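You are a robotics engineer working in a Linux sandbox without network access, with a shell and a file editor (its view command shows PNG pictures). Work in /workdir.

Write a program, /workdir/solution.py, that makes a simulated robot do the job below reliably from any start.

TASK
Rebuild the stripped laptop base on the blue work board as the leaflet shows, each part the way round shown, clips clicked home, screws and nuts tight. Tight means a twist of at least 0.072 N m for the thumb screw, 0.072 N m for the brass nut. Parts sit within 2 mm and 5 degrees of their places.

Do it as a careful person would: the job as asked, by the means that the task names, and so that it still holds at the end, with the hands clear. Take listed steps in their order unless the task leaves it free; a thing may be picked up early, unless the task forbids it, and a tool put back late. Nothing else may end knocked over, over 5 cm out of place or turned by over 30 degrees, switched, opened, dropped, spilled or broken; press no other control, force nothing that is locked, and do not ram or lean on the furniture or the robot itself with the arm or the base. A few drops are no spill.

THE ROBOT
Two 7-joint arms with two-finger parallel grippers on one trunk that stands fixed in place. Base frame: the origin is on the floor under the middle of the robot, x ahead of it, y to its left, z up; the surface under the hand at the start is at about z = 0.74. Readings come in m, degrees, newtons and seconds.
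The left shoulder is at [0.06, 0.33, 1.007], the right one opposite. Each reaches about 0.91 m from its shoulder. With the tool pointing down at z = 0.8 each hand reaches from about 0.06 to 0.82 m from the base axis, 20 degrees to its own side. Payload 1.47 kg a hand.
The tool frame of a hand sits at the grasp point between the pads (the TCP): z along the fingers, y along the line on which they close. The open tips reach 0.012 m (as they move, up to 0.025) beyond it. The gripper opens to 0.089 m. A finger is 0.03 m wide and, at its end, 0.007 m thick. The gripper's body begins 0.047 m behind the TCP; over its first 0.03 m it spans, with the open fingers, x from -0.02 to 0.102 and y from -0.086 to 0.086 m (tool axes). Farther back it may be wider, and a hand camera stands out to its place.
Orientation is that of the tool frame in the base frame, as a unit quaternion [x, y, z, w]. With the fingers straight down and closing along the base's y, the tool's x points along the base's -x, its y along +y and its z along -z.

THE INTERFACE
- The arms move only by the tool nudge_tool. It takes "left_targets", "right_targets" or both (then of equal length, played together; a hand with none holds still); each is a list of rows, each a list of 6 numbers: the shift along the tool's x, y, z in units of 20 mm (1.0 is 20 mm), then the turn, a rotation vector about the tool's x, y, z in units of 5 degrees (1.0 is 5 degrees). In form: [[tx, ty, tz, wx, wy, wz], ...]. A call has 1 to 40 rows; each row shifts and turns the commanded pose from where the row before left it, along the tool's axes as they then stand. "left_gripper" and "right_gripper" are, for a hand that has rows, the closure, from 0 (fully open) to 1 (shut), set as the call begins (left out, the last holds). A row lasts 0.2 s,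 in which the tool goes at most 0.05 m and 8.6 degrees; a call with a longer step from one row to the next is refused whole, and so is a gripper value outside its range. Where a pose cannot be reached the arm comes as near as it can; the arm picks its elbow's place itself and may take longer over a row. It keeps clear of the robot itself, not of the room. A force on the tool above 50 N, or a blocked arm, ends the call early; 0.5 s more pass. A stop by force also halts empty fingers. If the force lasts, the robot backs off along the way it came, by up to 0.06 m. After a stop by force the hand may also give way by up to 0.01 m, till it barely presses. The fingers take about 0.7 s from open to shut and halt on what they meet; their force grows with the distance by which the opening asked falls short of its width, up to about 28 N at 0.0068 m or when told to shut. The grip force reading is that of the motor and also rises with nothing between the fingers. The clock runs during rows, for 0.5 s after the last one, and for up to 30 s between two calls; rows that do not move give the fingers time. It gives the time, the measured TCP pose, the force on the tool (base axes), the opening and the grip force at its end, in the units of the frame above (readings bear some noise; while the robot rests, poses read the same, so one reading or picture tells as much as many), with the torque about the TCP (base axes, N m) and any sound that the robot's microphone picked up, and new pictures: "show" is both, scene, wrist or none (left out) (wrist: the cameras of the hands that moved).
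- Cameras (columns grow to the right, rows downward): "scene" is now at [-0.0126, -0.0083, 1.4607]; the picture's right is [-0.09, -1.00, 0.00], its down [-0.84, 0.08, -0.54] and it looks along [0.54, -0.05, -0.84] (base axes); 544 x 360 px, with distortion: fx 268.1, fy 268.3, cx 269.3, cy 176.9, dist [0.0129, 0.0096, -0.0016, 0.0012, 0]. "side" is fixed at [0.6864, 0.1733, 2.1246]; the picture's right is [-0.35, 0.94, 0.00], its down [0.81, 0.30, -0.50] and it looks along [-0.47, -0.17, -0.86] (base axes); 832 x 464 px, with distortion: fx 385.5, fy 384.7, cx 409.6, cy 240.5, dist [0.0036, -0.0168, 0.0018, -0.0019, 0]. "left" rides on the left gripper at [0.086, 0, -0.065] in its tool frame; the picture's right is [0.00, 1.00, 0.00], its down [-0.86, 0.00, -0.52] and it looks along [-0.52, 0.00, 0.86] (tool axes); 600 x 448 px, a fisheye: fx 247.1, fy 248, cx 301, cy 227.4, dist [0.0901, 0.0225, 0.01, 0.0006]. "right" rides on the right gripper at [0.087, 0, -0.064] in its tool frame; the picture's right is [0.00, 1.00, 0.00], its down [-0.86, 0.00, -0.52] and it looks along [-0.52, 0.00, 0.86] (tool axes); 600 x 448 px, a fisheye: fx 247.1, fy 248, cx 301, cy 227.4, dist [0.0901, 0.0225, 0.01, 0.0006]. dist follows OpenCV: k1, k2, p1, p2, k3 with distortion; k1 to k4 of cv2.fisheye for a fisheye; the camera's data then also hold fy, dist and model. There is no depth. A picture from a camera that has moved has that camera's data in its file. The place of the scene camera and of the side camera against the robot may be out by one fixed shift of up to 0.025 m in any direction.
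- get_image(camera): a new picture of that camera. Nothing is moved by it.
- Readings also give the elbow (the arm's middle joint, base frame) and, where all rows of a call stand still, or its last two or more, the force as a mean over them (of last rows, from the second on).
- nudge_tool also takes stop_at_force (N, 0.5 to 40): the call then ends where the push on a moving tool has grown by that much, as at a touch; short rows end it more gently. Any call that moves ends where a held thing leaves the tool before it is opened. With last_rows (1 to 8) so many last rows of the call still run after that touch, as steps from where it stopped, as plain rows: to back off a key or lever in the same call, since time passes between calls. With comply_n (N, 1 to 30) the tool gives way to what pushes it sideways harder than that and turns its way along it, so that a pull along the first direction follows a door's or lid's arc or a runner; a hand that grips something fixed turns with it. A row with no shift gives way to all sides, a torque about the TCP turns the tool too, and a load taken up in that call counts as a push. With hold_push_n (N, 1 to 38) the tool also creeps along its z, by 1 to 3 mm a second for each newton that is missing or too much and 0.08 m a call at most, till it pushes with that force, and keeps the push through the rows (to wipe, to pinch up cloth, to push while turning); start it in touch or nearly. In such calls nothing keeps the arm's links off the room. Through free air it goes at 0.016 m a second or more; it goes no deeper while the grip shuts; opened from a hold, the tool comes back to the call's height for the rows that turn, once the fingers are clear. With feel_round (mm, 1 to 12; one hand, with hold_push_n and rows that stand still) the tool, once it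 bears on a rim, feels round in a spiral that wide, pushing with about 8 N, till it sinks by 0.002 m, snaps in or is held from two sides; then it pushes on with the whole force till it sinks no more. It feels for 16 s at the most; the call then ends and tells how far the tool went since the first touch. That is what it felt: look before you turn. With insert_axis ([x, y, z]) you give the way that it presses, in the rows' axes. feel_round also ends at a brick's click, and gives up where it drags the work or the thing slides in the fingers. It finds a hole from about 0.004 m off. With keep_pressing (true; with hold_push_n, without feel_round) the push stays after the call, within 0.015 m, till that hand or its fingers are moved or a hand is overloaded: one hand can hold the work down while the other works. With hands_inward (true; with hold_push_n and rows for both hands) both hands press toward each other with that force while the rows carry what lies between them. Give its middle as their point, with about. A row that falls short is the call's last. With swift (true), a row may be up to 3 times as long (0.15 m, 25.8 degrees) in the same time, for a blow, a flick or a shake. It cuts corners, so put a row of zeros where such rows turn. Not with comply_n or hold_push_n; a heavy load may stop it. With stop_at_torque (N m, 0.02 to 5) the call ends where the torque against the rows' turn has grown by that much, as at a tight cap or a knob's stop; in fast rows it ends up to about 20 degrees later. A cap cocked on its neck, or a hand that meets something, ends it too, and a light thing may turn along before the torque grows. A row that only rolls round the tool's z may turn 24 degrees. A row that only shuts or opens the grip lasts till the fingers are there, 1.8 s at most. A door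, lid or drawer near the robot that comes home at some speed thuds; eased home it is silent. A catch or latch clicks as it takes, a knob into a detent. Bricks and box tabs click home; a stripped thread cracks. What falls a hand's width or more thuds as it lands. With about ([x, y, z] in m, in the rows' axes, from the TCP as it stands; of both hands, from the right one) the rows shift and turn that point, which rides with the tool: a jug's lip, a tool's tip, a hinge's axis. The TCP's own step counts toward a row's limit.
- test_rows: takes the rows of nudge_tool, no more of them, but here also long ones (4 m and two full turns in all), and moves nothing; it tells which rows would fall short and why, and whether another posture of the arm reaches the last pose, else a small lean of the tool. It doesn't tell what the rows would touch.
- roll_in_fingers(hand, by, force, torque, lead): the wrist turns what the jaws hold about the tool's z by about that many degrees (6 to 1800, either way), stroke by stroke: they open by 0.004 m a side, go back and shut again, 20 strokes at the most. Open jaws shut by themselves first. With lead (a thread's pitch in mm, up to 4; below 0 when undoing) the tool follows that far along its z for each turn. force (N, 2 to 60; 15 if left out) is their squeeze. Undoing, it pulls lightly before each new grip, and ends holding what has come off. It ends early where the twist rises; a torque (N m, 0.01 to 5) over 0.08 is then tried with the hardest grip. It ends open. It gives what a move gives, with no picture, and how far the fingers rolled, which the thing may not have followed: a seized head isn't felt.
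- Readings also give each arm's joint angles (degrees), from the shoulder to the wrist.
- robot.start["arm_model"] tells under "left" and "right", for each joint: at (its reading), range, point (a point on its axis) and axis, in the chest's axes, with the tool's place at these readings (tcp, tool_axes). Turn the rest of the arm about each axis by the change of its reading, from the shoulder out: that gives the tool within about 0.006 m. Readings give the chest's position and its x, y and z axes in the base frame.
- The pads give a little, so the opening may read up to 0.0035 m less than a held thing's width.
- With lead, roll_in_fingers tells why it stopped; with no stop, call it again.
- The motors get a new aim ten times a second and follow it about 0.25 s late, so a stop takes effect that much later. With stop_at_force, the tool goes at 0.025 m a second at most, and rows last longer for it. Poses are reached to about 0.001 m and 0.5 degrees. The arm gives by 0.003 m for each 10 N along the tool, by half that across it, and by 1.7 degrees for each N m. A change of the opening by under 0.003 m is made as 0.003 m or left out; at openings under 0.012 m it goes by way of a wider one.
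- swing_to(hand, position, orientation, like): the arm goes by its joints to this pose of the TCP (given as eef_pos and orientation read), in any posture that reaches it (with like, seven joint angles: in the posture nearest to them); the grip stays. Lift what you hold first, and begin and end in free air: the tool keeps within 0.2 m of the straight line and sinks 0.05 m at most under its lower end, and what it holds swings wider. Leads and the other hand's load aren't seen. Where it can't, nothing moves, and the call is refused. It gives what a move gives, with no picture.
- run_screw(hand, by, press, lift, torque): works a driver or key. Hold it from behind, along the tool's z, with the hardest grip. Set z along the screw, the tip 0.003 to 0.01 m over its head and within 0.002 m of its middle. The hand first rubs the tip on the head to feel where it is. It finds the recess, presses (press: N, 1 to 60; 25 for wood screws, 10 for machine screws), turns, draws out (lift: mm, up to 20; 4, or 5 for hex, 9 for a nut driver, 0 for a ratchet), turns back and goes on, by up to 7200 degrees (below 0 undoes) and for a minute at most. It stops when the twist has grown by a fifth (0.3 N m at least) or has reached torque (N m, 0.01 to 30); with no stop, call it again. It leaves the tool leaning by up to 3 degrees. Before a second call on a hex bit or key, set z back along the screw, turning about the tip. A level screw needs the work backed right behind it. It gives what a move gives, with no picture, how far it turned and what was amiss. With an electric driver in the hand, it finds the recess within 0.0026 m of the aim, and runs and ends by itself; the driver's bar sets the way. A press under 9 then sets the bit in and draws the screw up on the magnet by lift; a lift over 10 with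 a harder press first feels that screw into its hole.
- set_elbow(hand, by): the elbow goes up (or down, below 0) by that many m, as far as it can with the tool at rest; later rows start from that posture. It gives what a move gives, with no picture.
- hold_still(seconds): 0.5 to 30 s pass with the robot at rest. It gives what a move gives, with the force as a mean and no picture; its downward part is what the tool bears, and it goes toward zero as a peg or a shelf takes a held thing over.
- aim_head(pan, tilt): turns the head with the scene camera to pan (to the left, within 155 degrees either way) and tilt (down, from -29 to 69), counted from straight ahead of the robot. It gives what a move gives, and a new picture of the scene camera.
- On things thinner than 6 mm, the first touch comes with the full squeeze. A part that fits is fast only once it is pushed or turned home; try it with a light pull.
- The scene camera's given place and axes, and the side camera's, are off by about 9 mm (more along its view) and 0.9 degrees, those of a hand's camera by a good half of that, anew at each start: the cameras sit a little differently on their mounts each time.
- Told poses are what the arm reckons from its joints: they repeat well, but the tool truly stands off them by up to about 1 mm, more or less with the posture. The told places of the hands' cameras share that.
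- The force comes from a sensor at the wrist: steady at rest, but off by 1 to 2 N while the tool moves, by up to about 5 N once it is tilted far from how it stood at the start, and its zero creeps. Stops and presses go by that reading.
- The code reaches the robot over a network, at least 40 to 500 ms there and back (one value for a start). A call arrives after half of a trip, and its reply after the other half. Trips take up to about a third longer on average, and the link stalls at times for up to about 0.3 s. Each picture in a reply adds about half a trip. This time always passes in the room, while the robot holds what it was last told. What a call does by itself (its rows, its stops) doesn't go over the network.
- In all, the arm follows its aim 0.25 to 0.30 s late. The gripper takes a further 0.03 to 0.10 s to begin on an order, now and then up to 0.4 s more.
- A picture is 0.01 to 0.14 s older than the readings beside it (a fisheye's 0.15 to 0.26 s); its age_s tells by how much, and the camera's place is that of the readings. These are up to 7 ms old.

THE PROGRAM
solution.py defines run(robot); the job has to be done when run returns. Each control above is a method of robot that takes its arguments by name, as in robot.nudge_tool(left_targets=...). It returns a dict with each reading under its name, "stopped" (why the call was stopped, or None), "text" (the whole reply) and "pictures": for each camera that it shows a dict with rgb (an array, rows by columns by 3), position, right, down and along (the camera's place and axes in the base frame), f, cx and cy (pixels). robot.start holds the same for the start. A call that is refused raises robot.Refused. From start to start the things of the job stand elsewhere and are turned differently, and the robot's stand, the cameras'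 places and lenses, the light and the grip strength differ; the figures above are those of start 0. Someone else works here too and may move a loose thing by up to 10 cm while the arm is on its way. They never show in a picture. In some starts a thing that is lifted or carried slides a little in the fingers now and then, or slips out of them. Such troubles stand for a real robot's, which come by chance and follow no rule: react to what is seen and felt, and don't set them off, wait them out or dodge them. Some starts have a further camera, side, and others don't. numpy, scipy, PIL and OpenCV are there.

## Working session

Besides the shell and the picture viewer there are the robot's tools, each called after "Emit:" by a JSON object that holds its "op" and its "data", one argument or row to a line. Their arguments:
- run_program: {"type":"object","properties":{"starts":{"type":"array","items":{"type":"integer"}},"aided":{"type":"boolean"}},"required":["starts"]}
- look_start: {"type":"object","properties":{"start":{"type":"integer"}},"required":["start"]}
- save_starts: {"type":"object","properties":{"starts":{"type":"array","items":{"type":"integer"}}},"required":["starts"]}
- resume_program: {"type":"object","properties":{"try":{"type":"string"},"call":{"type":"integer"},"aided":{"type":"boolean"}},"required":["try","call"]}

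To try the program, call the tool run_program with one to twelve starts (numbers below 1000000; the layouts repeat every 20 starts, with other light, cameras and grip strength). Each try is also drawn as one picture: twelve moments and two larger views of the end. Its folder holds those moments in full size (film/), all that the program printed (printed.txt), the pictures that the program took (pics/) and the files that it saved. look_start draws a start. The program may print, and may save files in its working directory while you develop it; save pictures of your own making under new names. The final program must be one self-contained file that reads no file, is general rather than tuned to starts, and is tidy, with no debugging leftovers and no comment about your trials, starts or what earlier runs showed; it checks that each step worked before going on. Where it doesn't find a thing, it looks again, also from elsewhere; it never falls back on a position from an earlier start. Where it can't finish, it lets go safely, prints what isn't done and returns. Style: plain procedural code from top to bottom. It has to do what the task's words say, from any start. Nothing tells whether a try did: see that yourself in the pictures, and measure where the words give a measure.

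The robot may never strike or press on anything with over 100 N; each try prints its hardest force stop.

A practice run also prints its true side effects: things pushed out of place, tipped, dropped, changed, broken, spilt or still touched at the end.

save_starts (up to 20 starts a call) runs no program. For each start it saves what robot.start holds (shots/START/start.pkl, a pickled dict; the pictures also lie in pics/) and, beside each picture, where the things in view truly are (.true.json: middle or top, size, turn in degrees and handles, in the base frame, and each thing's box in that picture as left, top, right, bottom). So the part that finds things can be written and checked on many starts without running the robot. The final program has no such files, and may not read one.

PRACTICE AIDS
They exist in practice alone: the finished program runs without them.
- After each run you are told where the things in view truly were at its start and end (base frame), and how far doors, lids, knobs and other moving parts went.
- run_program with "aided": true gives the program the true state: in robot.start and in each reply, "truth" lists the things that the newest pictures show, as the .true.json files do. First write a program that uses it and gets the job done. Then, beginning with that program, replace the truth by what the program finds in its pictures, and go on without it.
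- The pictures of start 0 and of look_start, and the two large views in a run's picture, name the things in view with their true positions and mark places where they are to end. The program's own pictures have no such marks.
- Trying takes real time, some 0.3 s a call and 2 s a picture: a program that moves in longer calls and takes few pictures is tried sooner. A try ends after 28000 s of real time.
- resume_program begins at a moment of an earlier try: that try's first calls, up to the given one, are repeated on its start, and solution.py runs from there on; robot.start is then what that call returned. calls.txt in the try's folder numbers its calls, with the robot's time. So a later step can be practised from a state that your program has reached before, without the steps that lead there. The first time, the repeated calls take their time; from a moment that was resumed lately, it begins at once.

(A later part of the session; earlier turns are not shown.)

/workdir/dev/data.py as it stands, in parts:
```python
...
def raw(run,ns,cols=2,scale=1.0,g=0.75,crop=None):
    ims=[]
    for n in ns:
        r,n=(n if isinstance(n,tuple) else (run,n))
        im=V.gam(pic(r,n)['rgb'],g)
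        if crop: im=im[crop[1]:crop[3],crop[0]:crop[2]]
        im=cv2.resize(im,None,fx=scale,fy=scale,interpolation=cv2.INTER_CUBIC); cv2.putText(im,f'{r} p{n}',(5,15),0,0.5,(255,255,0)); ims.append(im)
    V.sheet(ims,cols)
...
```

```bash
cd /workdir/dev; cat lg.sh; cat devhead.py; cat data.py
```

```text
# lg.sh RUN STEP [max lines] [width] [extra exclude]
awk -v s="STEP $2 " 'index($0,s){p=1} p{print} p&&/STATE/{exit}' /workdir/runs/$1/log.txt | grep -v -E "examined|elbow|${5:-zzzz}" | sed -E 's/ +/ /g; s/\[ /[/g; s/ \]/]/g; s/^ //; s/nudge_tool //; s/hand out of reach, approached as far as the arm can/OOR/; s/\(1 is at the shoulder\)//; s/the commanded pose is.*//; s/tool went since the first touch/went/' | head -n ${3:-40} | cut -c1-${4:-170}

import pickle, time, traceback, zlib, base64
np.set_printoptions(precision=2, suppress=True, linewidth=200)
DEV = {"calls": 0, "pics": 0, "t0": time.time(), "keys": set()}
def show(x):
    if isinstance(x, np.ndarray) and x.shape == (4, 4): return f"[{x[:3,3]} r{rotation_of(x).round(1)}]"
    if isinstance(x, (float, np.floating)): return f"{x:.2f}"
    return str(x)
def note(*items):
    with open("log.txt", "a") as f: f.write(f"{DEV['calls']:4d} p{DEV['pics']:03d} {world['readings']['time']:6.1f} " + " ".join(show(x) for x in items) + "\n")
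_ask = ask
def ask(control, **arguments):
    DEV["calls"] += 1
    if time.time() - DEV["t0"] > LIMIT: note("TIME LIMIT"); raise TimeoutError("dev time limit")
    reply = _ask(control, **arguments)
    with open("replies.txt", "a") as f: f.write(f"#{DEV['calls']} {control} { {k: (len(v) if 'targets' in k else v) for k, v in arguments.items()} }\n{reply['text']}\n")
    if "truth" in reply: DEV["truth"] = reply["truth"]
    odd = [l for l in reply["text"].splitlines() if not l.startswith(("time", "left_", "right_", "chest", "head pan", "left joints", "right joints", "taken")) and "as much as was asked" not in l and l.strip()]
    if odd and control != "get_image": note("   !!", control, " | ".join(odd)[:300])
    return reply
_look = look
def look(camera):
    view = _look(camera)
    DEV["pics"] += 1
    keep = {k: v for k, v in view.items() if k not in ("picture", "tones", "usual")}
    keep["png"] = cv2.imencode(".png", view["picture"].astype(np.uint8))[1]
    keep["things"] = world.get("things"); keep["truth"] = DEV.pop("truth", None); DEV["last"] = keep["truth"]; keep["gap"] = gap_of(camera) if camera in HANDS else 0
    pickle.dump(keep, open(f"p{DEV['pics']:03d}.pkl", "wb"))
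    return view
def save_state(tag):
    pickle.dump({**{k: v for k, v in world.items() if k not in ("robot", "rays", "readings")}, "dev": dict(DEV), "arm_model": world["readings"]["arm_model"]}, open(f"state_{tag}.pkl", "wb"))
    note("STATE", tag, "real", round(time.time() - DEV["t0"]))
def begin(robot, state=None):
    world.update(robot=robot, readings=dict(robot.start), mounts={}, rays={}, aims={}, failed=[], snapped=False)
    if state:
        state = pickle.loads(zlib.decompress(base64.b64decode(state)))
        DEV.update(state.pop("dev"), t0=time.time()); world["readings"].setdefault("arm_model", state.pop("arm_model")); world.update(state)
def layout(robot):
    things = robot.start.get("truth") or []
    things = things["things"] if isinstance(things, dict) else things
    seen = [np.array(t["centre"][:2]) * 1000 for t in things]
    costs = [sum(min(30, min(math.dist(p, q) for q in SPOTS[L])) for p in seen) for L in range(20)]
    note("LAYOUT", int(np.argmin(costs)), np.sort(costs)[:3], len(seen))
    return int(np.argmin(costs))
SPOTS={0:[(281,273),(312,243),(314,-292),(335,-152),(335,-64),(335,38),(351,-508),(382,252),(410,-315),(418,265),(425,125),(452,357),(485,-466),(487,357),(510,135),(558,-370)],1:[(245,301),(248,181),(269,430),(270,-175),(285,-52),(285,36),(285,138),(321,-434),(360,-215),(368,365),(375,225),(385,-335),(386,306),(460,235),(474,423),(508,-270)],2:[(412,364),(413,-204),(420,-397),(423,209),(435,-102),(435,-14),(435,88),(468,-459),(510,-265),(518,315),(525,175),(532,358),(575,375),(610,185),(632,429),(658,-320)],3:[(392,-202),(435,48),(435,136),(435,238),(437,472),(440,-98),(452,-328),(455,354),(460,542),(518,465),(525,325),(540,-317),(564,511),(610,335),(629,496),(658,-170)],4:[(223,189),(250,-70),(254,327),(266,414),(285,-2),(285,86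),(285,188),(306,-351),(334,-176),(338,359),(368,415),(375,275),(408,479),(434,-359),(460,285),(508,-220)],5:[(324,327),(381,-164),(385,-2),(385,86),(385,188),(390,-321),(395,434),(468,415),(475,275),(486,-177),(501,-365),(501,513),(556,406),(560,285),(575,468),(608,-220)],6:[(279,-44),(293,339),(313,-295),(335,48),(335,136),(335,238),(362,549),(364,-206),(404,504),(410,-115),(418,465),(425,325),(455,442),(510,335),(511,496),(558,-170)],7:[(401,-122),(401,326),(406,-330),(435,-2),(435,86),(435,188),(440,495),(510,-165),(518,415),(524,-328),(525,275),(529,533),(576,490),(604,440),(610,285),(658,-220)],8:[(327,-153),(330,292),(330,450),(344,-377),(365,-121),(385,-2),(385,86),(385,188),(425,440),(426,242),(466,-258),(468,415),(475,275),(560,285),(570,504),(608,-220)],9:[(317,339),(328,-426),(371,247),(385,-102),(385,-14),(385,88),(386,324),(393,208),(404,-444),(460,-265),(468,315),(471,-375),(475,175),(485,415),(560,185),(608,-320)],10:[(386,-238),(392,193),(405,319),(435,-52),(435,36),(435,138),(449,427),(469,-387),(510,-295),(510,-215),(518,365),(525,225),(538,294),(610,235),(658,-270),(660,440)],11:[(227,-415),(257,285),(262,402),(285,-52),(285,36),(285,138),(313,437),(314,-416),(331,-246),(364,295),(368,365),(375,225),(389,-384),(449,454),(460,235),(508,-270)],12:[(321,28),(335,-216),(354,435),(358,283),(385,-2),(385,86),(385,188),(414,502),(460,-307),(460,-165),(468,415),(475,275),(546,492),(560,285),(582,434),(608,-220)],13:[(233,-417),(247,-44),(285,-152),(285,-64),(285,38),(311,276),(342,-525),(360,-315),(368,265),(369,-399),(375,125),(387,357),(398,196),(460,135),(480,249),(508,-370)],14:[(329,-367),(329,319),(342,83),(385,-52),(385,36),(385,138),(391,410),(416,-295),(418,-211),(458,-431),(468,365),(475,225),(526,313),(532,457),(560,235),(608,-270)],15:[(373,289),(413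,-298),(435,-52),(435,36),(435,138),(440,387),(450,439),(482,-419),(485,-215),(517,-349),(518,365),(525,225),(609,248),(613,454),(641,421),(658,-270)],16:[(385,-323),(392,36),(425,-428),(426,183),(435,-152),(435,-64),(435,38),(472,97),(481,355),(510,-315),(518,265),(525,125),(540,-403),(561,351),(610,135),(658,-370)],17:[(375,-225),(384,285),(435,-52),(435,36),(435,138),(444,419),(469,254),(470,-347),(499,-432),(508,-212),(518,365),(525,225),(557,467),(587,405),(610,235),(658,-270)],18:[(275,230),(293,-330),(295,-240),(306,418),(335,48),(335,136),(335,238),(354,-162),(375,-246),(376,525),(418,465),(425,325),(463,499),(491,411),(510,335),(558,-170)],19:[(276,-259),(293,35),(304,333),(320,-464),(323,-233),(335,-102),(335,-14),(335,88),(339,368),(385,238),(410,-265),(418,315),(425,175),(464,258),(510,185),(558,-320)]}
_bring = bring
def bring(thing, plan, pose):
    rng = DEV.setdefault("rng", np.random.default_rng(int(abs(thing["pose"][0, 3]) * 1000)))
    if thing.get("drops") or rng.random() >= DEV.get("p", 0): return _bring(thing, plan, pose)
    hand = plan["hand"]; now = aim_of(hand); thing["drops"] = 1
    depth = now[2, 3] - corners_of(SHAPES[thing["name"]], tool_pose(hand) @ plan["grip"])[:, 2].min()
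    way = (pose - now)[:3, 3] * [1, 1, 0]
    mid = shift(*(now[:3, 3] + rng.uniform(0.5, 1.1) * way)[:2], level_of_board() + 40 + max(depth, 25)) @ turn("z", yaw_of(now @ DOWN)) @ DOWN
    if not _bring(thing, plan, mid): return False
    move({hand: [shift(*20 * unit(way)) @ mid]}, {hand: min(plan["width"] + 12, FULL_GAP)}, stride=10, rest=2)
    note("DROPPED", thing["name"], (inverse(world["base"]["pose"]) @ tool_pose(hand))[:3, 3])
    return still_held(thing, plan)
TRUE_NAMES = {'speaker':'laptop speaker','mainboard':'laptop mainboard'}
def true_place(name, pose):
    things = DEV.get("last") or []
    things = things["things"] if isinstance(things, dict) else things
    near = [t for t in things if name in t["name"] and "base" not in t["name"]]
    if not near: return ""
    t = min(near, key=lambda t: math.dist(np.array(t["centre"]) * 1000, pose[:3, 3]))
    o = OFFS[world["layout"]]
    return f"TRUE {np.array(t['centre']) * 1000 - [490 + o[0], -80 + o[1], 751]} yaw {t.get('yaw')} tilt {t.get('tilt')}"
OFFS={0:(0,0),1:(-50,100),11:(-50,100),2:(100,50),3:(100,200),4:(-50,150),5:(50,150),8:(50,150),12:(50,150),6:(0,200),18:(0,200),7:(100,150),9:(50,50),10:(100,100),15:(100,100),17:(100,100),13:(-50,0),14:(50,100),16:(100,0),19:(0,50)}
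import sys,glob,pickle,time,json,re; sys.path.insert(0,'/workdir/dev')
import core
from core import *
import view as V
np.set_printoptions(precision=2,suppress=True,linewidth=170)
O={0:(0,0),1:(-50,100),11:(-50,100),2:(100,50),3:(100,200),4:(-50,150),5:(50,150),8:(50,150),12:(50,150),6:(0,200),18:(0,200),7:(100,150),9:(50,50),10:(100,100),15:(100,100),17:(100,100),13:(-50,0),14:(50,100),16:(100,0),19:(0,50)}
def true_base(s): return shift(490+O[s%20][0],-80+O[s%20][1],751)
def begin(start):
    world.clear(); world.update(readings=dict(start),mounts={},rays={},aims={},failed=[],snapped=False)
def load(run,pat='v*.pkl'):
    out=[]
    for f in sorted(glob.glob(f'/workdir/runs/{run}/{pat}')):
        p,r=pickle.load(open(f,'rb')); world['readings'].update(r); n=f.split('/')[-1][:-4]
        v=make_view(n.split('_')[-1],p); v['name']=n; v['rgb']=p['rgb']; out.append(v)
    return out
def overlay(view,items,c,size,N=300,g=0.75):
    p=dict(view,rgb=view['picture'].astype(np.uint8),position=view['pose'][:3,3]/1000,right=view['pose'][:3,0],down=view['pose'][:3,1],along=view['pose'][:3,2])
    c=np.array(c)/1000; size/=1000
    im=V.fv(p,c,size,size/N,g); o,ex,ey,n=V.facing(p,c,size,size/N); d=c-p['position']; d/=np.linalg.norm(d)
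    for solids,pose in items:
        pts=carry(pose,outline(solids,pose,view)[0])/1000
        r=pts-p['position']; q=p['position']+r*((c-p['position'])@d/(r@d))[:,None]-o
        for u,v in zip(q@ex/(ex@ex),q@ey/(ey@ey)):
            if 0<=u<n-1 and 0<=v<n-1: im[int(v+.5),int(u+.5)]=(255,0,255)
    return im
NAMES={'laptop speaker':'speaker','red port card':'port card','orange switch card':'switch card','laptop mainboard':'mainboard','socket processor':'processor','laptop heat sink':'heat sink','laptop fan':'fan','power jack':'jack','small drive':'drive','thumb screw':'screw','brass nut':'nut','laptop memory':'memory','radio card':'radio card','clock cell':'cell','long battery':'battery'}
def truth(s):
    out=[]
    for f in glob.glob(f'/workdir/shots/{s%20}/pics/*.true.json'):
        for t in json.load(open(f))['things']:
            n=[v for k,v in NAMES.items() if k in t['name'] or t['name'].endswith(v)]
            if n and not any(o[0]==n[0] and math.dist(o[1],np.array(t['centre'])*1000)<3 for o in out): out.append((n[0],np.array(t['centre'])*1000,t.get('yaw'),t.get('tilt')))
    return out
def box_middle(name,pose):
    c=corners_of(SHAPES[name]); return carry(pose,(c.min(0)+c.max(0))/2)
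def survey008(s):
    M=pickle.load(open('/workdir/dev/mounts008.pkl','rb')); run=f'008_start{s}'; begin(pickle.load(open(f'/workdir/runs/{run}/start.pkl','rb')))
    for h in HANDS: world['mounts'][h]=M[s,h][0]
    return load(run),M[s,'left'][1]
def pic(run,n):
    k=pickle.load(open(f'/workdir/runs/{run}/p{n:03d}.pkl','rb')); rgb=cv2.imdecode(k['png'],1)
    v=dict(k,picture=rgb.astype(np.float32),rgb=rgb,name=f'p{n}'); v['tones']=tones_of(v['picture'])
    world.setdefault('rays',{})
    if v['camera'] not in world['rays']: world['rays'][v['camera']]=lines_of_sight(v)
    return v
def raw(run,ns,cols=2,scale=1.0,g=0.75,crop=None):
    ims=[]
    for n in ns:
        r,n=(n if isinstance(n,tuple) else (run,n))
        im=V.gam(pic(r,n)['rgb'],g)
        if crop: im=im[crop[1]:crop[3],crop[0]:crop[2]]
        im=cv2.resize(im,None,fx=scale,fy=scale,interpolation=cv2.INTER_CUBIC); cv2.putText(im,f'{r} p{n}',(5,15),0,0.5,(255,255,0)); ims.append(im)
    V.sheet(ims,cols)
def setw(run,v):
    st=pickle.load(open(f'/workdir/runs/{run}/state_stock.pkl','rb'))
    world.update(board=st['board'],things=list(v['things'] or st['things']),mounts=st['mounts'],readings={'arm_model':st['arm_model']})
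    world['base']=[t for t in world['things'] if t['name']=='base'][0]
def logl(run): return open(f'/workdir/runs/{run}/log.txt').read().splitlines()
def wire(v,items,c,size,N=420,g=0.6):
    p=dict(v,rgb=v['picture'].astype(np.uint8),position=v['pose'][:3,3]/1000,right=v['pose'][:3,0],down=v['pose'][:3,1],along=v['pose'][:3,2])
    c=np.array(c)/1000; size/=1000
    im=V.fv(p,c,size,size/N,g).copy(); o,ex,ey,n=V.facing(p,c,size,size/N); d=c-p['position']; d/=np.linalg.norm(d)
    for solids,pose,col in items:
        for s in solids:
            for e in s['edges']:
                if not e[4]: continue
                r=carry(pose,np.array([e[0],e[1]]))/1000-p['position']
                if (r@d).min()<0.01: continue
                q=p['position']+r*((c-p['position'])@d/(r@d))[:,None]-o
                uv=np.c_[q@ex/(ex@ex),q@ey/(ey@ey)]
                cv2.line(im,tuple((uv[0]*16).astype(int)),tuple((uv[1]*16).astype(int)),col,1,cv2.LINE_AA,4)
    return im
```

```bash
cd /workdir/dev; sh lg.sh 014_start123 10 70 260
```

```text
64 p029 146.4 STEP 10 processor
67 p030 155.2 plan left put [[-0. 0. 23.83] r[127.3 -127.3 0.]] 44 0.22 0.90
69 p031 157.9 plan left put [[0. -0. 23.83] r[-127.3 127.3 -0.]] 44 0.13 0.80
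71 p031 162.0 down 0.14 [-0.01 0.12 -0.14] 43.70 [-0.4 -0.7 0.2]
73 p031 165.0 shut [[-0.09 -0.02 0.44] r[-0.1 -0.1 -0.2]] 34.90 [-0.4 -0.8 0.2] 27.0
74 p032 165.0 in hand [-0.23 -0.26 0.38] [-0.32 0.36 -0.28]
76 p032 169.0 !! stopped in row 6 (left hand): the held thing left the tool; 
76 p032 169.0 LOST processor [[551.6 75.72 797.62] r[0.1 0. 0.3]] 26.90
86 p037 182.1 found processor [[479.65 58.09 755.42] r[17. -18.3 -88.4]] 1.59
87 p037 187.0 UNWIND 0 [[-39.3 478.94 -25.48] r[-0.2 0.1 56.1]] [93. 18.4 -123.7 139.4 19.1 52.5 23.9]
105 p045 213.1 found processor [[479.39 58.14 754.59] r[14.3 -17.2 -89.7]] 1.24
158 p070 292.2 plan left put [[0. 0. 23.83] r[127.3 -127.3 0.]] 44 1.44 0.51
160 p071 295.1 plan left put [[0. 0. 23.83] r[127.3 -127.3 -0.]] 44 1.42 0.50
162 p071 299.1 down 0.46 [0.35 -0.34 -0.46] 44.10 [-0.5 -0.8 -0.3]
164 p071 302.0 shut [[0.89 0.85 1.69] r[-0.4 0.4 0.1]] 27.50 [-1.2 0.1 3.2] 0.1
168 p072 307.1 plan left move [[0. 6. 25.13] r[127.3 -127.3 0.]] 44.00 28.89 0.38
170 p073 309.9 plan left put [[0. 0. 23.83] r[-127.3 127.3 0.]] 44 8.40 0.48
172 p074 313.0 plan left put [[-0. 0. 23.83] r[127.3 -127.3 -0.]] 44 8.40 0.50
174 p074 317.2 down 0.56 [-0.09 -0.83 -0.56] 43.70 [-0.9 -0.8 0.2]
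176 p074 320.2 shut [[-0.2 0.13 0.34] r[-0.1 -0.1 -0.1]] 34.90 [-0.5 -0.9 -0.1] 27.0
177 p075 320.2 in hand [-0.4 -0.1 0.04] [-0.02 -0.29 0.03]
182 p077 328.2 slip 0.53 0.50 [-4.69 0. 0.13] [0.01 0.37 -0.01]
182 p077 328.2 host mainboard [0.14 -0.14 0.06] [-0.04 0.05 0.32] 0.53
183 p077 331.6 touch [[-0.23 -0.32 3.5] r[0.1 0.1 -0.3]] [-0.6 -0.7 0.2] [0.11 -0.04 0.] 34.90
188 p079 337.2 host mainboard [0.12 -0.35 -0.05] [-0.06 0.07 -0.21] 0.57
188 p079 337.2 CHECK processor [[0.13 -0.02 1.08] r[0.8 -0.4 -0.1]] 0.41 0.93 TRUE [-7. -92. 13.] yaw 0.0 tilt 180
218 p093 386.0 UNWIND 0 [[120.94 0.9 -0.08] r[-0.2 -0. 8.8]] [137.7 -32.4 -118. 109.3 -33.4 59. -61.2]
268 p116 458.4 STATE 10 real 1539
```

```bash
cd /workdir/dev; grep -n "" ../runs/014_start123/log.txt | sed -n '/STEP 10/,$p' | cut -c1-250 | head -80; cat > t.py <<'E'
from data import *
raw('014_start123',[30,32,70,71,75,77,78,79,80],cols=3,scale=0.85)
E
python t.py
```

```text
44:  64 p029  146.4 STEP 10 processor
45:  67 p030  155.2 examined processor 1 6.49 0.90 [[435.07  47.9  755.78] r[0.5 1.4 0. ]] level 6.47 [[435.07  47.88 755.91] r[ 0.  0. -0.]] [3.2, 4.2, 4.3]
46:  67 p030  155.2 plan left put [[-0.    0.   23.83] r[ 127.3 -127.3    0. ]] 44 0.22 0.90
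47:  69 p031  157.9 examined processor 2 6.22 0.85 [[435.12  47.88 755.88] r[-0.4  0.9  0.1]] level 6.21 [[435.12  47.89 755.82] r[-0.  0.  0.]] [3.3, 4.0, 4.2]
48:  69 p031  157.9 plan left put [[ 0.   -0.   23.83] r[-127.3  127.3   -0. ]] 44 0.13 0.80
49:  71 p031  162.0 down 0.14 [-0.01  0.12 -0.14] 43.70 [-0.4 -0.7  0.2]
50:  73 p031  165.0 shut [[-0.09 -0.02  0.44] r[-0.1 -0.1 -0.2]] 34.90 [-0.4 -0.8  0.2] 27.0
51:  74 p032  165.0 in hand [-0.23 -0.26  0.38] [-0.32  0.36 -0.28]
52:  76 p032  169.0    !! nudge_tool stopped in row 6 (left hand): the held thing left the tool; the commanded pose is now the measured one
53:  76 p032  169.0 LOST processor [[551.6   75.72 797.62] r[0.1 0.  0.3]] 26.90
54:  78 p033  172.6 examined processor 1 -1.23 0.21 [[548.34  76.31 763.58] r[ -1.    0.3 -89.8]] level -1.17 [[548.31  76.38 763.96] r[  0.    0.  -89.4]] [-1.5, -1.5, -1.2]
55:  86 p037  182.1 found processor [[479.65  58.09 755.42] r[ 17.  -18.3 -88.4]] 1.59
56:  87 p037  187.0 UNWIND 0 [[-39.3  478.94 -25.48] r[-0.2  0.1 56.1]] [  93.    18.4 -123.7  139.4   19.1   52.5   23.9]
57: 105 p045  213.1 found processor [[479.39  58.14 754.59] r[ 14.3 -17.2 -89.7]] 1.24
58: 158 p070  292.2 examined processor 1 2.30 0.50 [[479.38  58.17 755.81] r[ 18.2 -17.5 -88.6]] level 1.63 [[479.94  57.99 755.17] r[ -0.    0.  -90.1]] [1.9, 2.0, 2.0]
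59: 158 p070  292.2 plan left put [[ 0.    0.   23.83] r[ 127.3 -127.3    0. ]] 44 1.44 0.51
60: 160 p071  295.1 examined processor 2 2.04 0.47 [[479.41  58.26 755.94] r[ 16.5 -16.4 -88.9]] level 0.53 [[479.98  58.1  754.93] r[  0.   -0.  -90.2]] [1.7, 1.9, 1.9]
61: 160 p071  295.1 plan left put [[ 0.    0.   23.83] r[ 127.3 -127.3   -0. ]] 44 1.42 0.50
62: 162 p071  299.1 down 0.46 [ 0.35 -0.34 -0.46] 44.10 [-0.5 -0.8 -0.3]
63: 164 p071  302.0 shut [[0.89 0.85 1.69] r[-0.4  0.4  0.1]] 27.50 [-1.2  0.1  3.2] 0.1
64: 168 p072  307.1 examined processor 1 1.86 0.39 [[478.38  49.57 754.12] r[  8.4  -9.7 -91.1]] level 1.73 [[478.52  49.64 754.62] r[  0.   -0.  -90.3]] [1.7, 1.7, 1.9]
65: 168 p072  307.1 plan left move [[ 0.    6.   25.13] r[ 127.3 -127.3    0. ]] 44.00 28.89 0.38
66: 170 p073  309.9 examined processor 2 2.03 0.48 [[478.08  49.65 755.13] r[ 15.4 -15.2 -89.8]] level 0.74 [[478.46  49.56 755.  ] r[  0.   -0.  -90.7]] [1.7, 1.8, 1.8]
67: 170 p073  309.9 plan left put [[ 0.    0.   23.83] r[-127.3  127.3    0. ]] 44 8.40 0.48
68: 172 p074  313.0 examined processor 3 1.98 0.48 [[478.01  49.71 755.49] r[ 14.9 -14.8 -89.8]] level 0.22 [[478.45  49.49 755.07] r[  0.  -0. -91.]] [1.7, 1.7, 1.8]
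69: 172 p074  313.0 plan left put [[-0.    0.   23.83] r[ 127.3 -127.3   -0. ]] 44 8.40 0.50
70: 174 p074  317.2 down 0.56 [-0.09 -0.83 -0.56] 43.70 [-0.9 -0.8  0.2]
71: 176 p074  320.2 shut [[-0.2   0.13  0.34] r[-0.1 -0.1 -0.1]] 34.90 [-0.5 -0.9 -0.1] 27.0
72: 177 p075  320.2 in hand [-0.4  -0.1   0.04] [-0.02 -0.29  0.03]
73: 182 p077  328.2 slip 0.53 0.50 [-4.69  0.    0.13] [ 0.01  0.37 -0.01]
74: 182 p077  328.2 host mainboard [ 0.14 -0.14  0.06] [-0.04  0.05  0.32] 0.53
75: 183 p077  331.6 touch [[-0.23 -0.32  3.5 ] r[ 0.1  0.1 -0.3]] [-0.6 -0.7  0.2] [ 0.11 -0.04  0.  ] 34.90
76: 188 p079  337.2 host mainboard [ 0.12 -0.35 -0.05] [-0.06  0.07 -0.21] 0.57
77: 188 p079  337.2 CHECK processor [[ 0.13 -0.02  1.08] r[ 0.8 -0.4 -0.1]] 0.41 0.93 TRUE [ -7. -92.  13.] yaw 0.0 tilt 180
78: 190 p080  341.2 examined processor 1 0.86 0.39 [[582.72  28.05 763.44] r[ 0.2 -0.8  0.1]] level 0.96 [[582.73  28.05 763.52] r[ 0.  -0.   0.1]] [0.7, 0.7, 0.7]
79: 218 p093  386.0 UNWIND 0 [[120.94   0.9   -0.08] r[-0.2 -0.   8.8]] [ 137.7  -32.4 -118.   109.3  -33.4   59.   -61.2]
80: 268 p116  458.4 STATE 10 real 1539
81: 268 p116  458.4 FAILED 10
82: 269 p116  462.4 END
```

View /tmp/a.png

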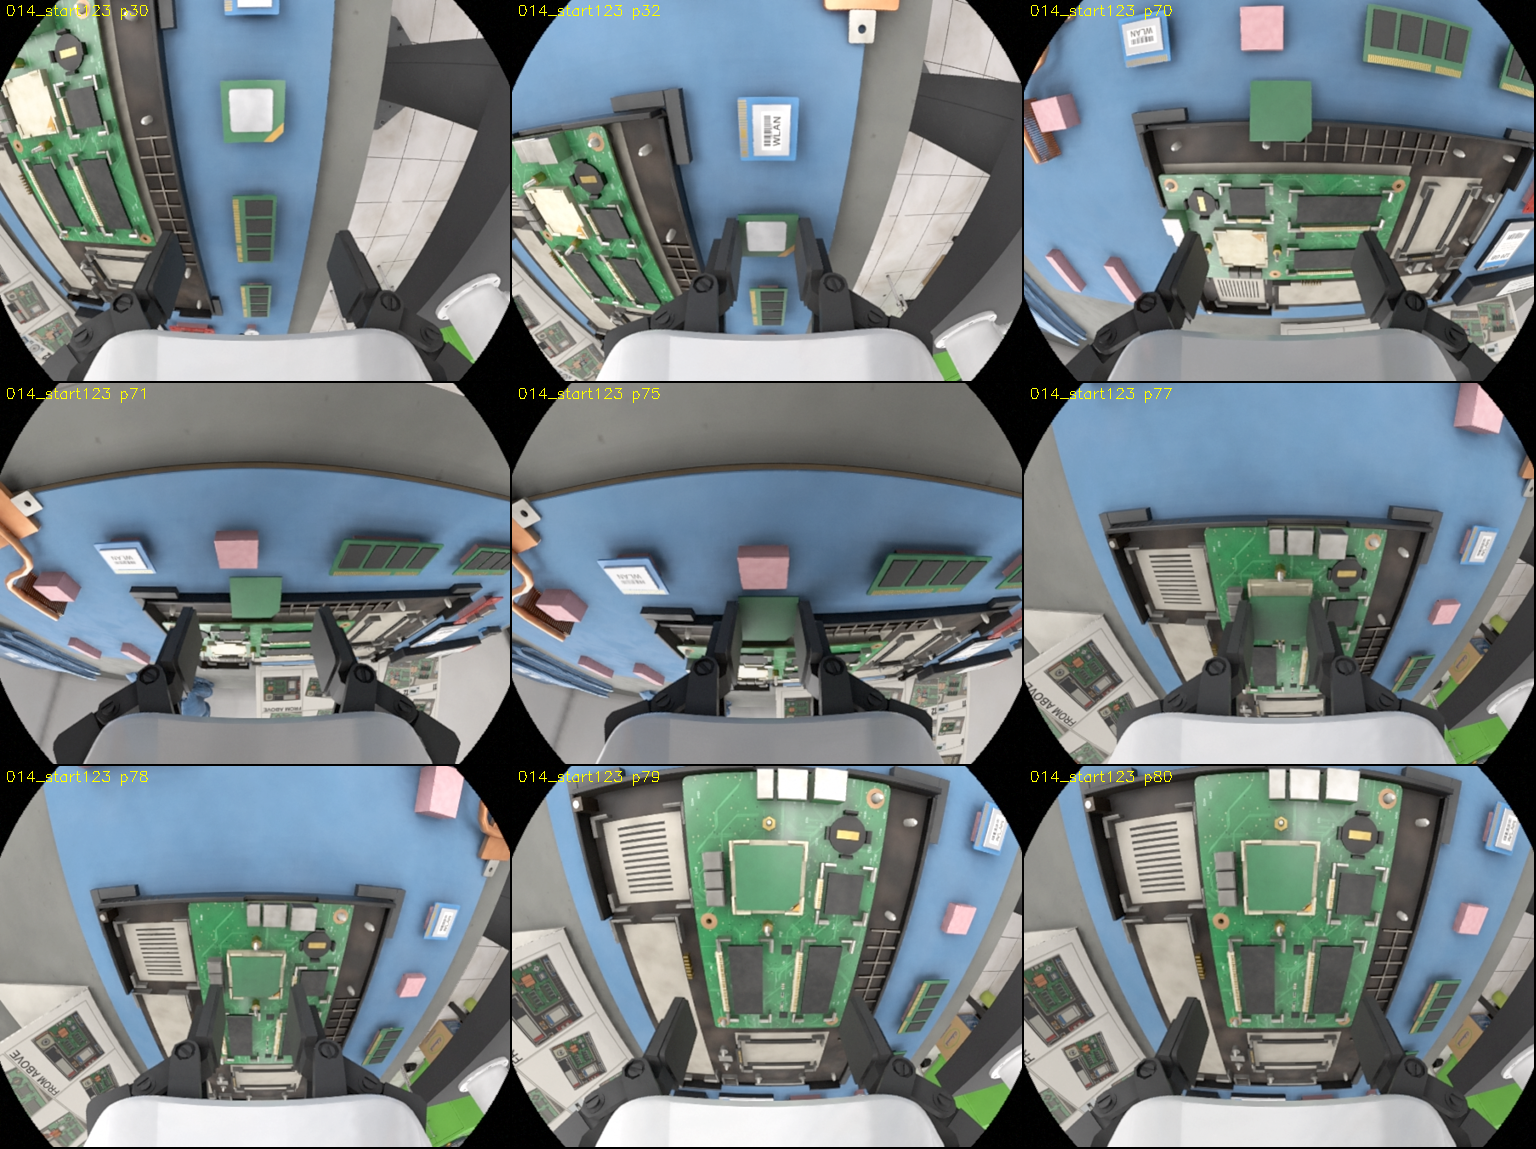

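```bash
cd /workdir/runs; for r in 011_* 012_* 013_* 014_*; do echo "== $r steps: $(grep -c ' STEP ' $r/log.txt) lifts: $(grep -c 'in hand' $r/log.txt)"; grep -E "LOST|DROPPED|left the tool|STEP" $r/log.txt | awk '/STEP/{s=$5" "$6" "$7} /DROPPED/{d=1;next} /LOST/{ if(!d) print "   ", s, "|", $0; d=0}' | sed -E 's/ +/ /g' | cut -c1-150; done
```

```text
== 011_start0 steps: 8 lifts: 16
== 011_start1 steps: 8 lifts: 16
== 011_start10 steps: 5 lifts: 10
== 011_start13 steps: 5 lifts: 10
== 011_start16 steps: 5 lifts: 10
== 011_start19 steps: 3 lifts: 7
== 011_start2 steps: 3 lifts: 4
== 011_start3 steps: 3 lifts: 5
== 011_start4 steps: 1 lifts: 1
== 011_start6 steps: 2 lifts: 4
== 011_start9 steps: 4 lifts: 8
== 012_start0 steps: 19 lifts: 42
 14 memory | 740 p224 1727.9 LOST memory [[ 494.85 -101.25 785.48] r[-0.2 0.3 0.4]] 21.60
 15 memory | 1149 p335 2669.4 LOST memory [[ 445.43 -101.18 773.49] r[-0.3 0.2 -0. ]] 21.90
== 012_start12 steps: 19 lifts: 25
== 012_start13 steps: 9 lifts: 11
 0 fan | 55 p025 115.8 LOST fan [[ 473.95 -309.23 803.4 ] r[ -0.2 4.5 -38.8]] 47.90
== 012_start2 steps: 9 lifts: 13
 8 screw | 605 p287 995.0 LOST screw [[429.82 -31.27 873.57] r[ 35.1 34.6 -84.3]] 4.60
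 8 screw | 605 p287 995.0 LOST screw [[429.82 -31.27 873.57] r[ 35.1 34.6 -84.3]] 4.60
 8 screw | 640 p298 1059.3 LOST screw [[537.25 -39.8 807.18] r[ 4.8 4.4 -87. ]] 4.60
== 012_start4 steps: 10 lifts: 14
== 012_start9 steps: 9 lifts: 15
 8 screw | 354 p141 670.7 LOST screw [[448.99 15.02 859. ] r[-38.9 21.5 121.6]] 4.80
== 013_start100 steps: 5 lifts: 5
== 013_start101 steps: 2 lifts: 3
== 013_start102 steps: 3 lifts: 5
== 013_start103 steps: 5 lifts: 5
== 013_start104 steps: 0 lifts: 0
== 013_start105 steps: 5 lifts: 7
 14 memory | 116 p046 222.9 LOST memory [[505.69 101.16 794.96] r[-0. 0.2 0.2]] 21.60
 15 memory | 366 p145 601.8 LOST memory [[481.56 -56.59 795.57] r[ 0.1 0.1 -18.2]] 22.10
== 013_start108 steps: 3 lifts: 2
== 013_start109 steps: 5 lifts: 8
== 013_start112 steps: 0 lifts: 0
== 013_start113 steps: 0 lifts: 0
== 013_start114 steps: 5 lifts: 9
 11 heat sink | 93 p039 186.9 LOST heat sink [[ 452.28 -239.7 767.46] r[ 13.2 -2.1 150.5]] 0.00
 11 heat sink | 93 p039 186.9 LOST heat sink [[ 452.28 -239.7 767.46] r[ 13.2 -2.1 150.5]] 0.00
 11 heat sink | 103 p042 201.9 LOST heat sink [[ 458.83 -218.5 798.26] r[ 7.5 -5.1 134.2]] 0.00
 11 heat sink | 131 p052 249.7 LOST heat sink [[ 455.43 -250.8 766.07] r[ 10.5 -5.3 155.7]] 0.00
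 11 heat sink | 131 p052 249.7 LOST heat sink [[ 455.43 -250.8 766.07] r[ 10.5 -5.3 155.7]] 0.00
== 013_start115 steps: 0 lifts: 0
== 014_start120 steps: 3 lifts: 6
== 014_start122 steps: 4 lifts: 10
== 014_start123 steps: 2 lifts: 3
 10 processor | 76 p032 169.0 LOST processor [[551.6 75.72 797.62] r[0.1 0. 0.3]] 26.90
== 014_start124 steps: 7 lifts: 22
 3 drive | 209 p077 383.6 LOST drive [[417.57 149.6 763.65] r[ 0. -0.1 -0.2]] 46.00
 3 drive | 219 p080 396.8 LOST drive [[363.08 149.5 788.26] r[-0.2 -0.3 0.1]] 46.00
== 014_start125 steps: 7 lifts: 16
 11 heat sink | 474 p158 757.9 LOST heat sink [[477.31 -21.5 812.46] r[-0. 0.2 -0.1]] 0.00
== 014_start128 steps: 9 lifts: 14
== 014_start129 steps: 6 lifts: 10
== 014_start132 steps: 5 lifts: 13
 10 processor | 76 p032 144.7 LOST processor [[533.04 31.58 799.74] r[-0. -0.1 -0.3]] 27.40
 10 processor | 96 p037 178.8 LOST processor [[543.55 38.49 764.16] r[ 0.1 -0.1 -8.9]] 26.30
 10 processor | 96 p037 178.8 LOST processor [[543.55 38.49 764.16] r[ 0.1 -0.1 -8.9]] 26.30
 10 processor | 124 p044 229.9 LOST processor [[ 470.21 -130.68 787.4 ] r[ -0.1 -0. -31.8]] 26.60
== 014_start133 steps: 3 lifts: 9
== 014_start134 steps: 5 lifts: 20
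 11 heat sink | 288 p108 426.4 LOST heat sink [[478.66 -76.05 804.22] r[ 2.9 -3. 92.6]] 0.00
 11 heat sink | 298 p111 439.8 LOST heat sink [[466.28 -88.5 803.22] r[-15.4 -11.8 94.4]] 0.00
== 014_start135 steps: 5 lifts: 15
== 014_start136 steps: 2 lifts: 7
```

```bash
cd /workdir/dev; sh lg.sh 014_start135 4 70 200; echo; sh lg.sh 014_start135 6 70 200
```

```text
259 p095 692.6 STEP 4 switch card
261 p096 697.7 plan left put [[0. 0. 28.66] r[127.3 127.3 0.]] 23 0.56 0.72
263 p097 700.8 plan left put [[0. 0. 28.66] r[127.3 127.3 -0.]] 23 0.46 0.65
265 p097 705.3 down -0.38 [0.19 -0.29 0.38] 22.60 [-0.2 -0.7 -0.2]
266 p097 706.7 shut [[-0.19 0.19 0.12] r[-0.2 0. -0.1]] 14.00 [0.2 -0.6 -0.3] 24.1
267 p098 706.7 in hand [0.18 0.23 -0.25] [-0.04 0.39 -0.]
270 p098 715.4 DROPPED switch card [51.82 -19.6 64.58]
270 p098 715.4 LOST switch card [[642.72 0.56 786.91] r[0.1 -0.2 0.]] 26.10
280 p103 728.8 found switch card [[639.63 26.14 749.83] r[1.3 0.3 171.4]] 3.76
282 p104 732.5 plan left put [[0. 0. 28.66] r[-127.3 127.3 0.]] 17.50 3.85 0.76
284 p105 735.8 plan left put [[0. 0. 28.66] r[127.3 -127.3 -0.]] 17.50 3.79 0.69
286 p105 740.3 down -0.03 [-0.35 -0.09 0.03] 17.50 [0.3 -0.7 -0.1]
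287 p105 741.7 shut [[0.34 -0.01 0.37] r[-0.1 -0.1 -0.]] 14.00 [0.2 -0.5 -0.1] 24.1
288 p106 741.7 in hand [-0.38 0.2 0.08] [0.1 0.48 -0.03]
291 p106 747.8 DROPPED switch card [30.66 37.19 65.]
291 p106 747.8 LOST switch card [[621.33 57.69 787.07] r[-0.2 0.1 171.5]] 26.10
301 p111 761.4 found switch card [[659.95 44.25 758.54] r[8.1 -4.8 153.8]] 1.73
309 p115 773.9 found switch card [[660.03 43.99 758.02] r[3.2 5.1 -25.8]] 1.05
309 p115 773.9 found switch card [[575.92 287.29 757.32] r[0. 0.4 -14.5]] 0.66
327 p123 810.6 found switch card [[521.33 226.03 755.61] r[-0.8 -3.4 -89.4]] 0.79
327 p123 810.6 found switch card [[574.17 283.37 752.38] r[0.6 -0. 157.]] 0.51
345 p131 847.9 found switch card [[576.73 287.68 753.37] r[9.8 2.3 166.4]] 0.96
353 p135 861.9 found switch card [[578.77 313.6 755.57] r[-0.9 -1.5 167.2]] 0.93
373 p144 898.6 plan left put [[0. 0. 28.66] r[127.3 -127.3 -0.]] 23 1.78 0.56
375 p145 901.4 plan left put [[0. 0. 28.66] r[127.3 -127.3 -0.]] 23 1.72 0.53
377 p145 905.9 down 0.41 [-0.1 -0.9 -0.41] 22.60 [0.3 -0.3 -0.6]
378 p145 907.3 shut [[0.05 0.81 0.51] r[0.1 0.1 0.2]] 5.50 [-0.1 -0.3 -0.7] 0.1
382 p146 912.8 plan left put [[-0. 0. 28.66] r[127.3 -127.3 -0.]] 20 9.48 0.55
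384 p147 916.0 plan left put [[-0. 0. 28.66] r[127.3 -127.3 0.]] 20 9.42 0.53
386 p147 920.5 down -0.20 [-0.07 -0.18 0.2] 20.30 [0.1 -0.2 -0.9]
387 p147 922.2 shut [[0.07 0.18 0.1] r[-0.2 0.1 0.2]] 6.60 [0.2 -0.2 -0.7] 0.0
391 p148 927.7 plan left put [[0. 0. 28.66] r[-127.3 127.3 -0.]] 17.50 18.28 0.56
395 p150 933.8 plan left put [[0. 0. 28.66] r[127.3 127.3 0.]] 17.50 18.29 0.59
397 p151 936.8 plan left put [[0. -0. 28.66] r[-127.3 -127.3 0.]] 17.50 18.22 0.51
399 p151 941.9 down -0.21 [0.12 -0.38 0.21] 17.90 [0.2 -0.3 -0.7]
400 p151 943.3 shut [[-0.16 0.29 -0.01] r[0.2 -0. -0.1]] 5.50 [0. -0.6 -0.5] 0.1
404 p152 948.9 plan left put [[0. -0. 28.66] r[-127.3 -127.3 0.]] 17.50 28.28 0.60
406 p153 952.1 plan left put [[-0. -0. 28.66] r[127.3 127.3 0.]] 17.50 28.22 0.52
408 p153 956.6 down -0.09 [-0.4 0.13 0.09] 17.20 [0.7 -0.6 -1.1]
409 p153 958.0 shut [[0.4 -0.13 0.21] r[-0.1 0.1 -0.1]] 6.20 [0.6 -0.3 -0.9] 0.0
417 p155 980.1 plan left put [[-0. 0. 28.66] r[127.3 -127.3 0.]] 23 1.52 0.23
419 p156 985.2 moved? 0.21
421 p157 988.5 plan left put [[0. 0. 28.66] r[127.3 127.3 -0.]] 23 0.64 0.20
423 p158 991.7 STATE 4 real 2710

44 p022 94.4 STEP 6 jack
47 p023 131.3 plan left put [[0. -9. 33.26] r[-127.3 -127.3 0.]] 23 3.27 0.69
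49 p024 135.6 plan left put [[0. -9. 33.26] r[-127.3 -127.3 -0.]] 23 3.23 0.44
51 p024 142.5 down 0.46 [-0.43 -0.14 -0.46] 22.20 [0.1 -0.6 -0.1]
52 p024 143.9 shut [[-0.02 0.17 0.65] r[-0.5 -0.1 -0.1]] 14.00 [-0.2 -0.4 -0.1] 21.8
53 p025 143.9 in hand [-0.78 0.13 -0.12] [0.01 -0.93 0.01]
56 p025 151.6 DROPPED jack [41.63 175.73 70.22]
56 p025 151.6 LOST jack [[628.6 186.57 786.55] r[-0.2 -0.3 150.7]] 26.10
66 p030 166.2 found jack [[654.44 202.85 754.58] r[-11.8 90.3 11.4]] 4.94
66 p030 166.2 found jack [[620.02 156.53 763.34] r[-71.4 74.7 -61.2]] 3.30
76 p035 199.8 plan left move [[-20.69 0.01 12.51] r[-0. 90. 0.]] 25.03 31.53 0.41
78 p036 210.6 plan left move [[-20.69 0.01 12.51] r[-0. 90. 0.]] 25.03 30.25 0.65
80 p036 220.6 down 0.06 [-0.09 0.49 -0.06] 25.00 [0.2 -0.6 -0.2]
81 p036 222.0 shut [[0.06 -0.4 0.26] r[0. -0.2 0.2]] 16.40 [0. -0.4 -0.1] 23.6
82 p037 222.0 in hand [-0.45 -0. 0.03] [0.02 -0.13 -0.01]
85 p037 229.2 DROPPED jack [-54.94 260.1 64.75]
85 p037 229.2 LOST jack [[548.87 282.58 794.03] r[118.8 16.3 -119.]] 28.10
91 p040 237.9 UNWIND 0 [[-86.04 -52.47 -0.43] r[0.1 -0.2 2.3]] [96.7 37.3 -100.3 137. 43.7 59.6 -3.8]
97 p042 248.1 found jack [[620.64 163.89 763.64] r[-79.6 66.4 -74.]] 4.53
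97 p042 248.1 found jack [[536.49 242.71 746.95] r[-1.4 0.6 -76.6]] 3.94
107 p047 284.1 plan left hand over [[0.03 -0. -16.87] r[-0. -0. 0.]] 25.03 79.30 0.66
109 p048 296.2 plan left hand over [[0. 0.01 -17.35] r[-0. -0. 0.]] 25.03 71.46 0.77
111 p048 308.4 down 10.31 [0.27 -0.58 -10.31] 25.00 [-0.7 -0.4 0.3]
122 p053 335.5 plan left hand over [[-0. -26.01 -6.98] r[-69.3 69.3 69.3]] 23.00 64.82 0.55
124 p054 351.1 plan left hand over [[0. -25.93 -6.98] r[-69.3 69.3 69.3]] 23.00 61.11 0.79
126 p054 362.6 down 15.30 [0.47 0.01 -15.3] 22.60 [0.2 -0.6 0.9]
137 p059 388.0 plan left hand over [[-0. -25.93 -6.98] r[-69.3 69.3 69.3]] 20.00 63.79 0.29
139 p060 404.1 plan left hand over [[0. -25.93 -6.98] r[-69.3 69.3 69.3]] 23.00 54.44 0.66
141 p061 415.6 plan left hand over [[-0. -25.93 -6.98] r[-69.3 69.3 69.3]] 23.00 53.36 0.77
143 p062 427.8 plan left hand over [[-0. -25.93 -6.98] r[-69.3 69.3 69.3]] 23.00 54.65 0.79
145 p062 443.1 down 12.39 [-0.51 -0.07 -12.39] 23.00 [-1.2 0.2 1.5]
148 p063 448.2 plan left move [[-15. 0.02 27.69] r[0. -180. 0.]] 25.03 31.53 0.72
150 p064 453.4 plan left move [[-15. 0.02 27.69] r[0. -180. 0.]] 25.03 31.44 0.58
152 p064 460.6 down -0.04 [-0.15 0.15 0.04] 25.40 [0.1 -0.5 -0.2]
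153 p064 462.0 shut [[0.25 -0.13 0.06] r[-0. 0.2 -0.1]] 16.00 [-0.1 -0.3 -0.4] 24.2
154 p065 462.0 in hand [-0.57 0.36 -0.02] [0.01 0.29 0.01]
157 p065 468.6 DROPPED jack [-58.15 298.49 64.85]
157 p065 468.6 LOST jack [[537.31 303.35 787.31] r[0.1 0.1 -76.1]] 28.10
167 p070 494.9 plan left hand over [[20.69 0.01 -6.98] r[-127.3 0. 127.3]] 25.03 0.20 0.62
169 p071 501.8 plan left hand over [[20.69 0.02 -6.98] r[127.3 0. -127.3]] 25.03 0.19 0.64
171 p071 511.0 down 0.22 [-0.27 -0.69 -0.22] 25.00 [0.4 -0.6 -0.2]
172 p071 512.5 shut [[0.18 0.63 0.42] r[0.1 0. 0.1]] 16.00 [0.1 -0.1 0.1] 24.3
173 p072 512.5 in hand [-0.19 -0. 0.06] [0.05 0.04 -0.03]
177 p073 525.5 offered [2.28 -1.05 2.16] 0.62 [[-42.01 0.77 -30.89] r[-0.1 0. 0.1]]
179 p074 528.1 offered [1.41 -1. 2.29] 0.53 [[0.27 -0.1 -21.54] r[-0.3 -0.2 -0.2]]
181 p074 532.5 down 0.30 [-0.18 0.12 -0.3] 23.80 [-0.7 -2.4 0.8]
182 p074 534.8 shut [[-0.09 -0.01 0.62] r[0.1 -0.1 -0.1]] 16.00 [-0.3 -3.6 -0.3] 24.2
183 p075 534.8 in hand [-0.46 -0.06 0.68] [-0.02 0.99 0.02]
191 p075 555.5 laid [0.33 0.33 -0.16] [0.3 -0.2 -0.1]
196 p076 569.0 plan left put [[-6. 0. 31.49] r[180. -0. 0.]] 25 3.52 0.56
198 p077 573.0 plan left put [[-6. -0. 31.49] r[-180. 0. 0.]] 25 3.82 0.69
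200 p077 579.3 down 0.32 [-0.32 -0.13 -0.32] 25.00 [0.3 -0.2 0.]
201 p077 580.7 shut [[0.38 0.13 0.63] r[0.2 -0.1 -0.]] 16.00 [0.2 -0.2 -0.1] 24.1
202 p078 580.7 in hand [-0.56 0.03 -0.03] [0.12 -0.61 -0.06]
207 p080 590.4 slip 0.18 0.18 [0.26 0.03 -0.27] [-0. -0.26 -0.01]
207 p080 590.4 host base [-0.78 1.43 0.64] [-0.01 0.02 0.49] 0.75
208 p080 594.5 touch [[0.77 -0.17 0.48] r[-0.1 -0.2 -0.1]] [-3.2 0.7 7.6] [0.05 0. -0.01] 16.00
213 p082 601.9 host base [-0.35 -0.04 -0.03] [-0.04 0.02 0.11] 0.75
213 p082 601.9 CHECK jack [[0.76 -0.32 1.93] r[-2.2 -3.2 0.2]] 0.71 2.08 TRUE [36. 139. 8.] yaw -90.0 tilt 0
215 p082 610.7 !! heard: snap
215 p082 610.7 pressed 26 [-0.87 0.78 -0.22] [-1.4 0.3 2.]
216 p082 613.0 STATE 6 real 1775
```

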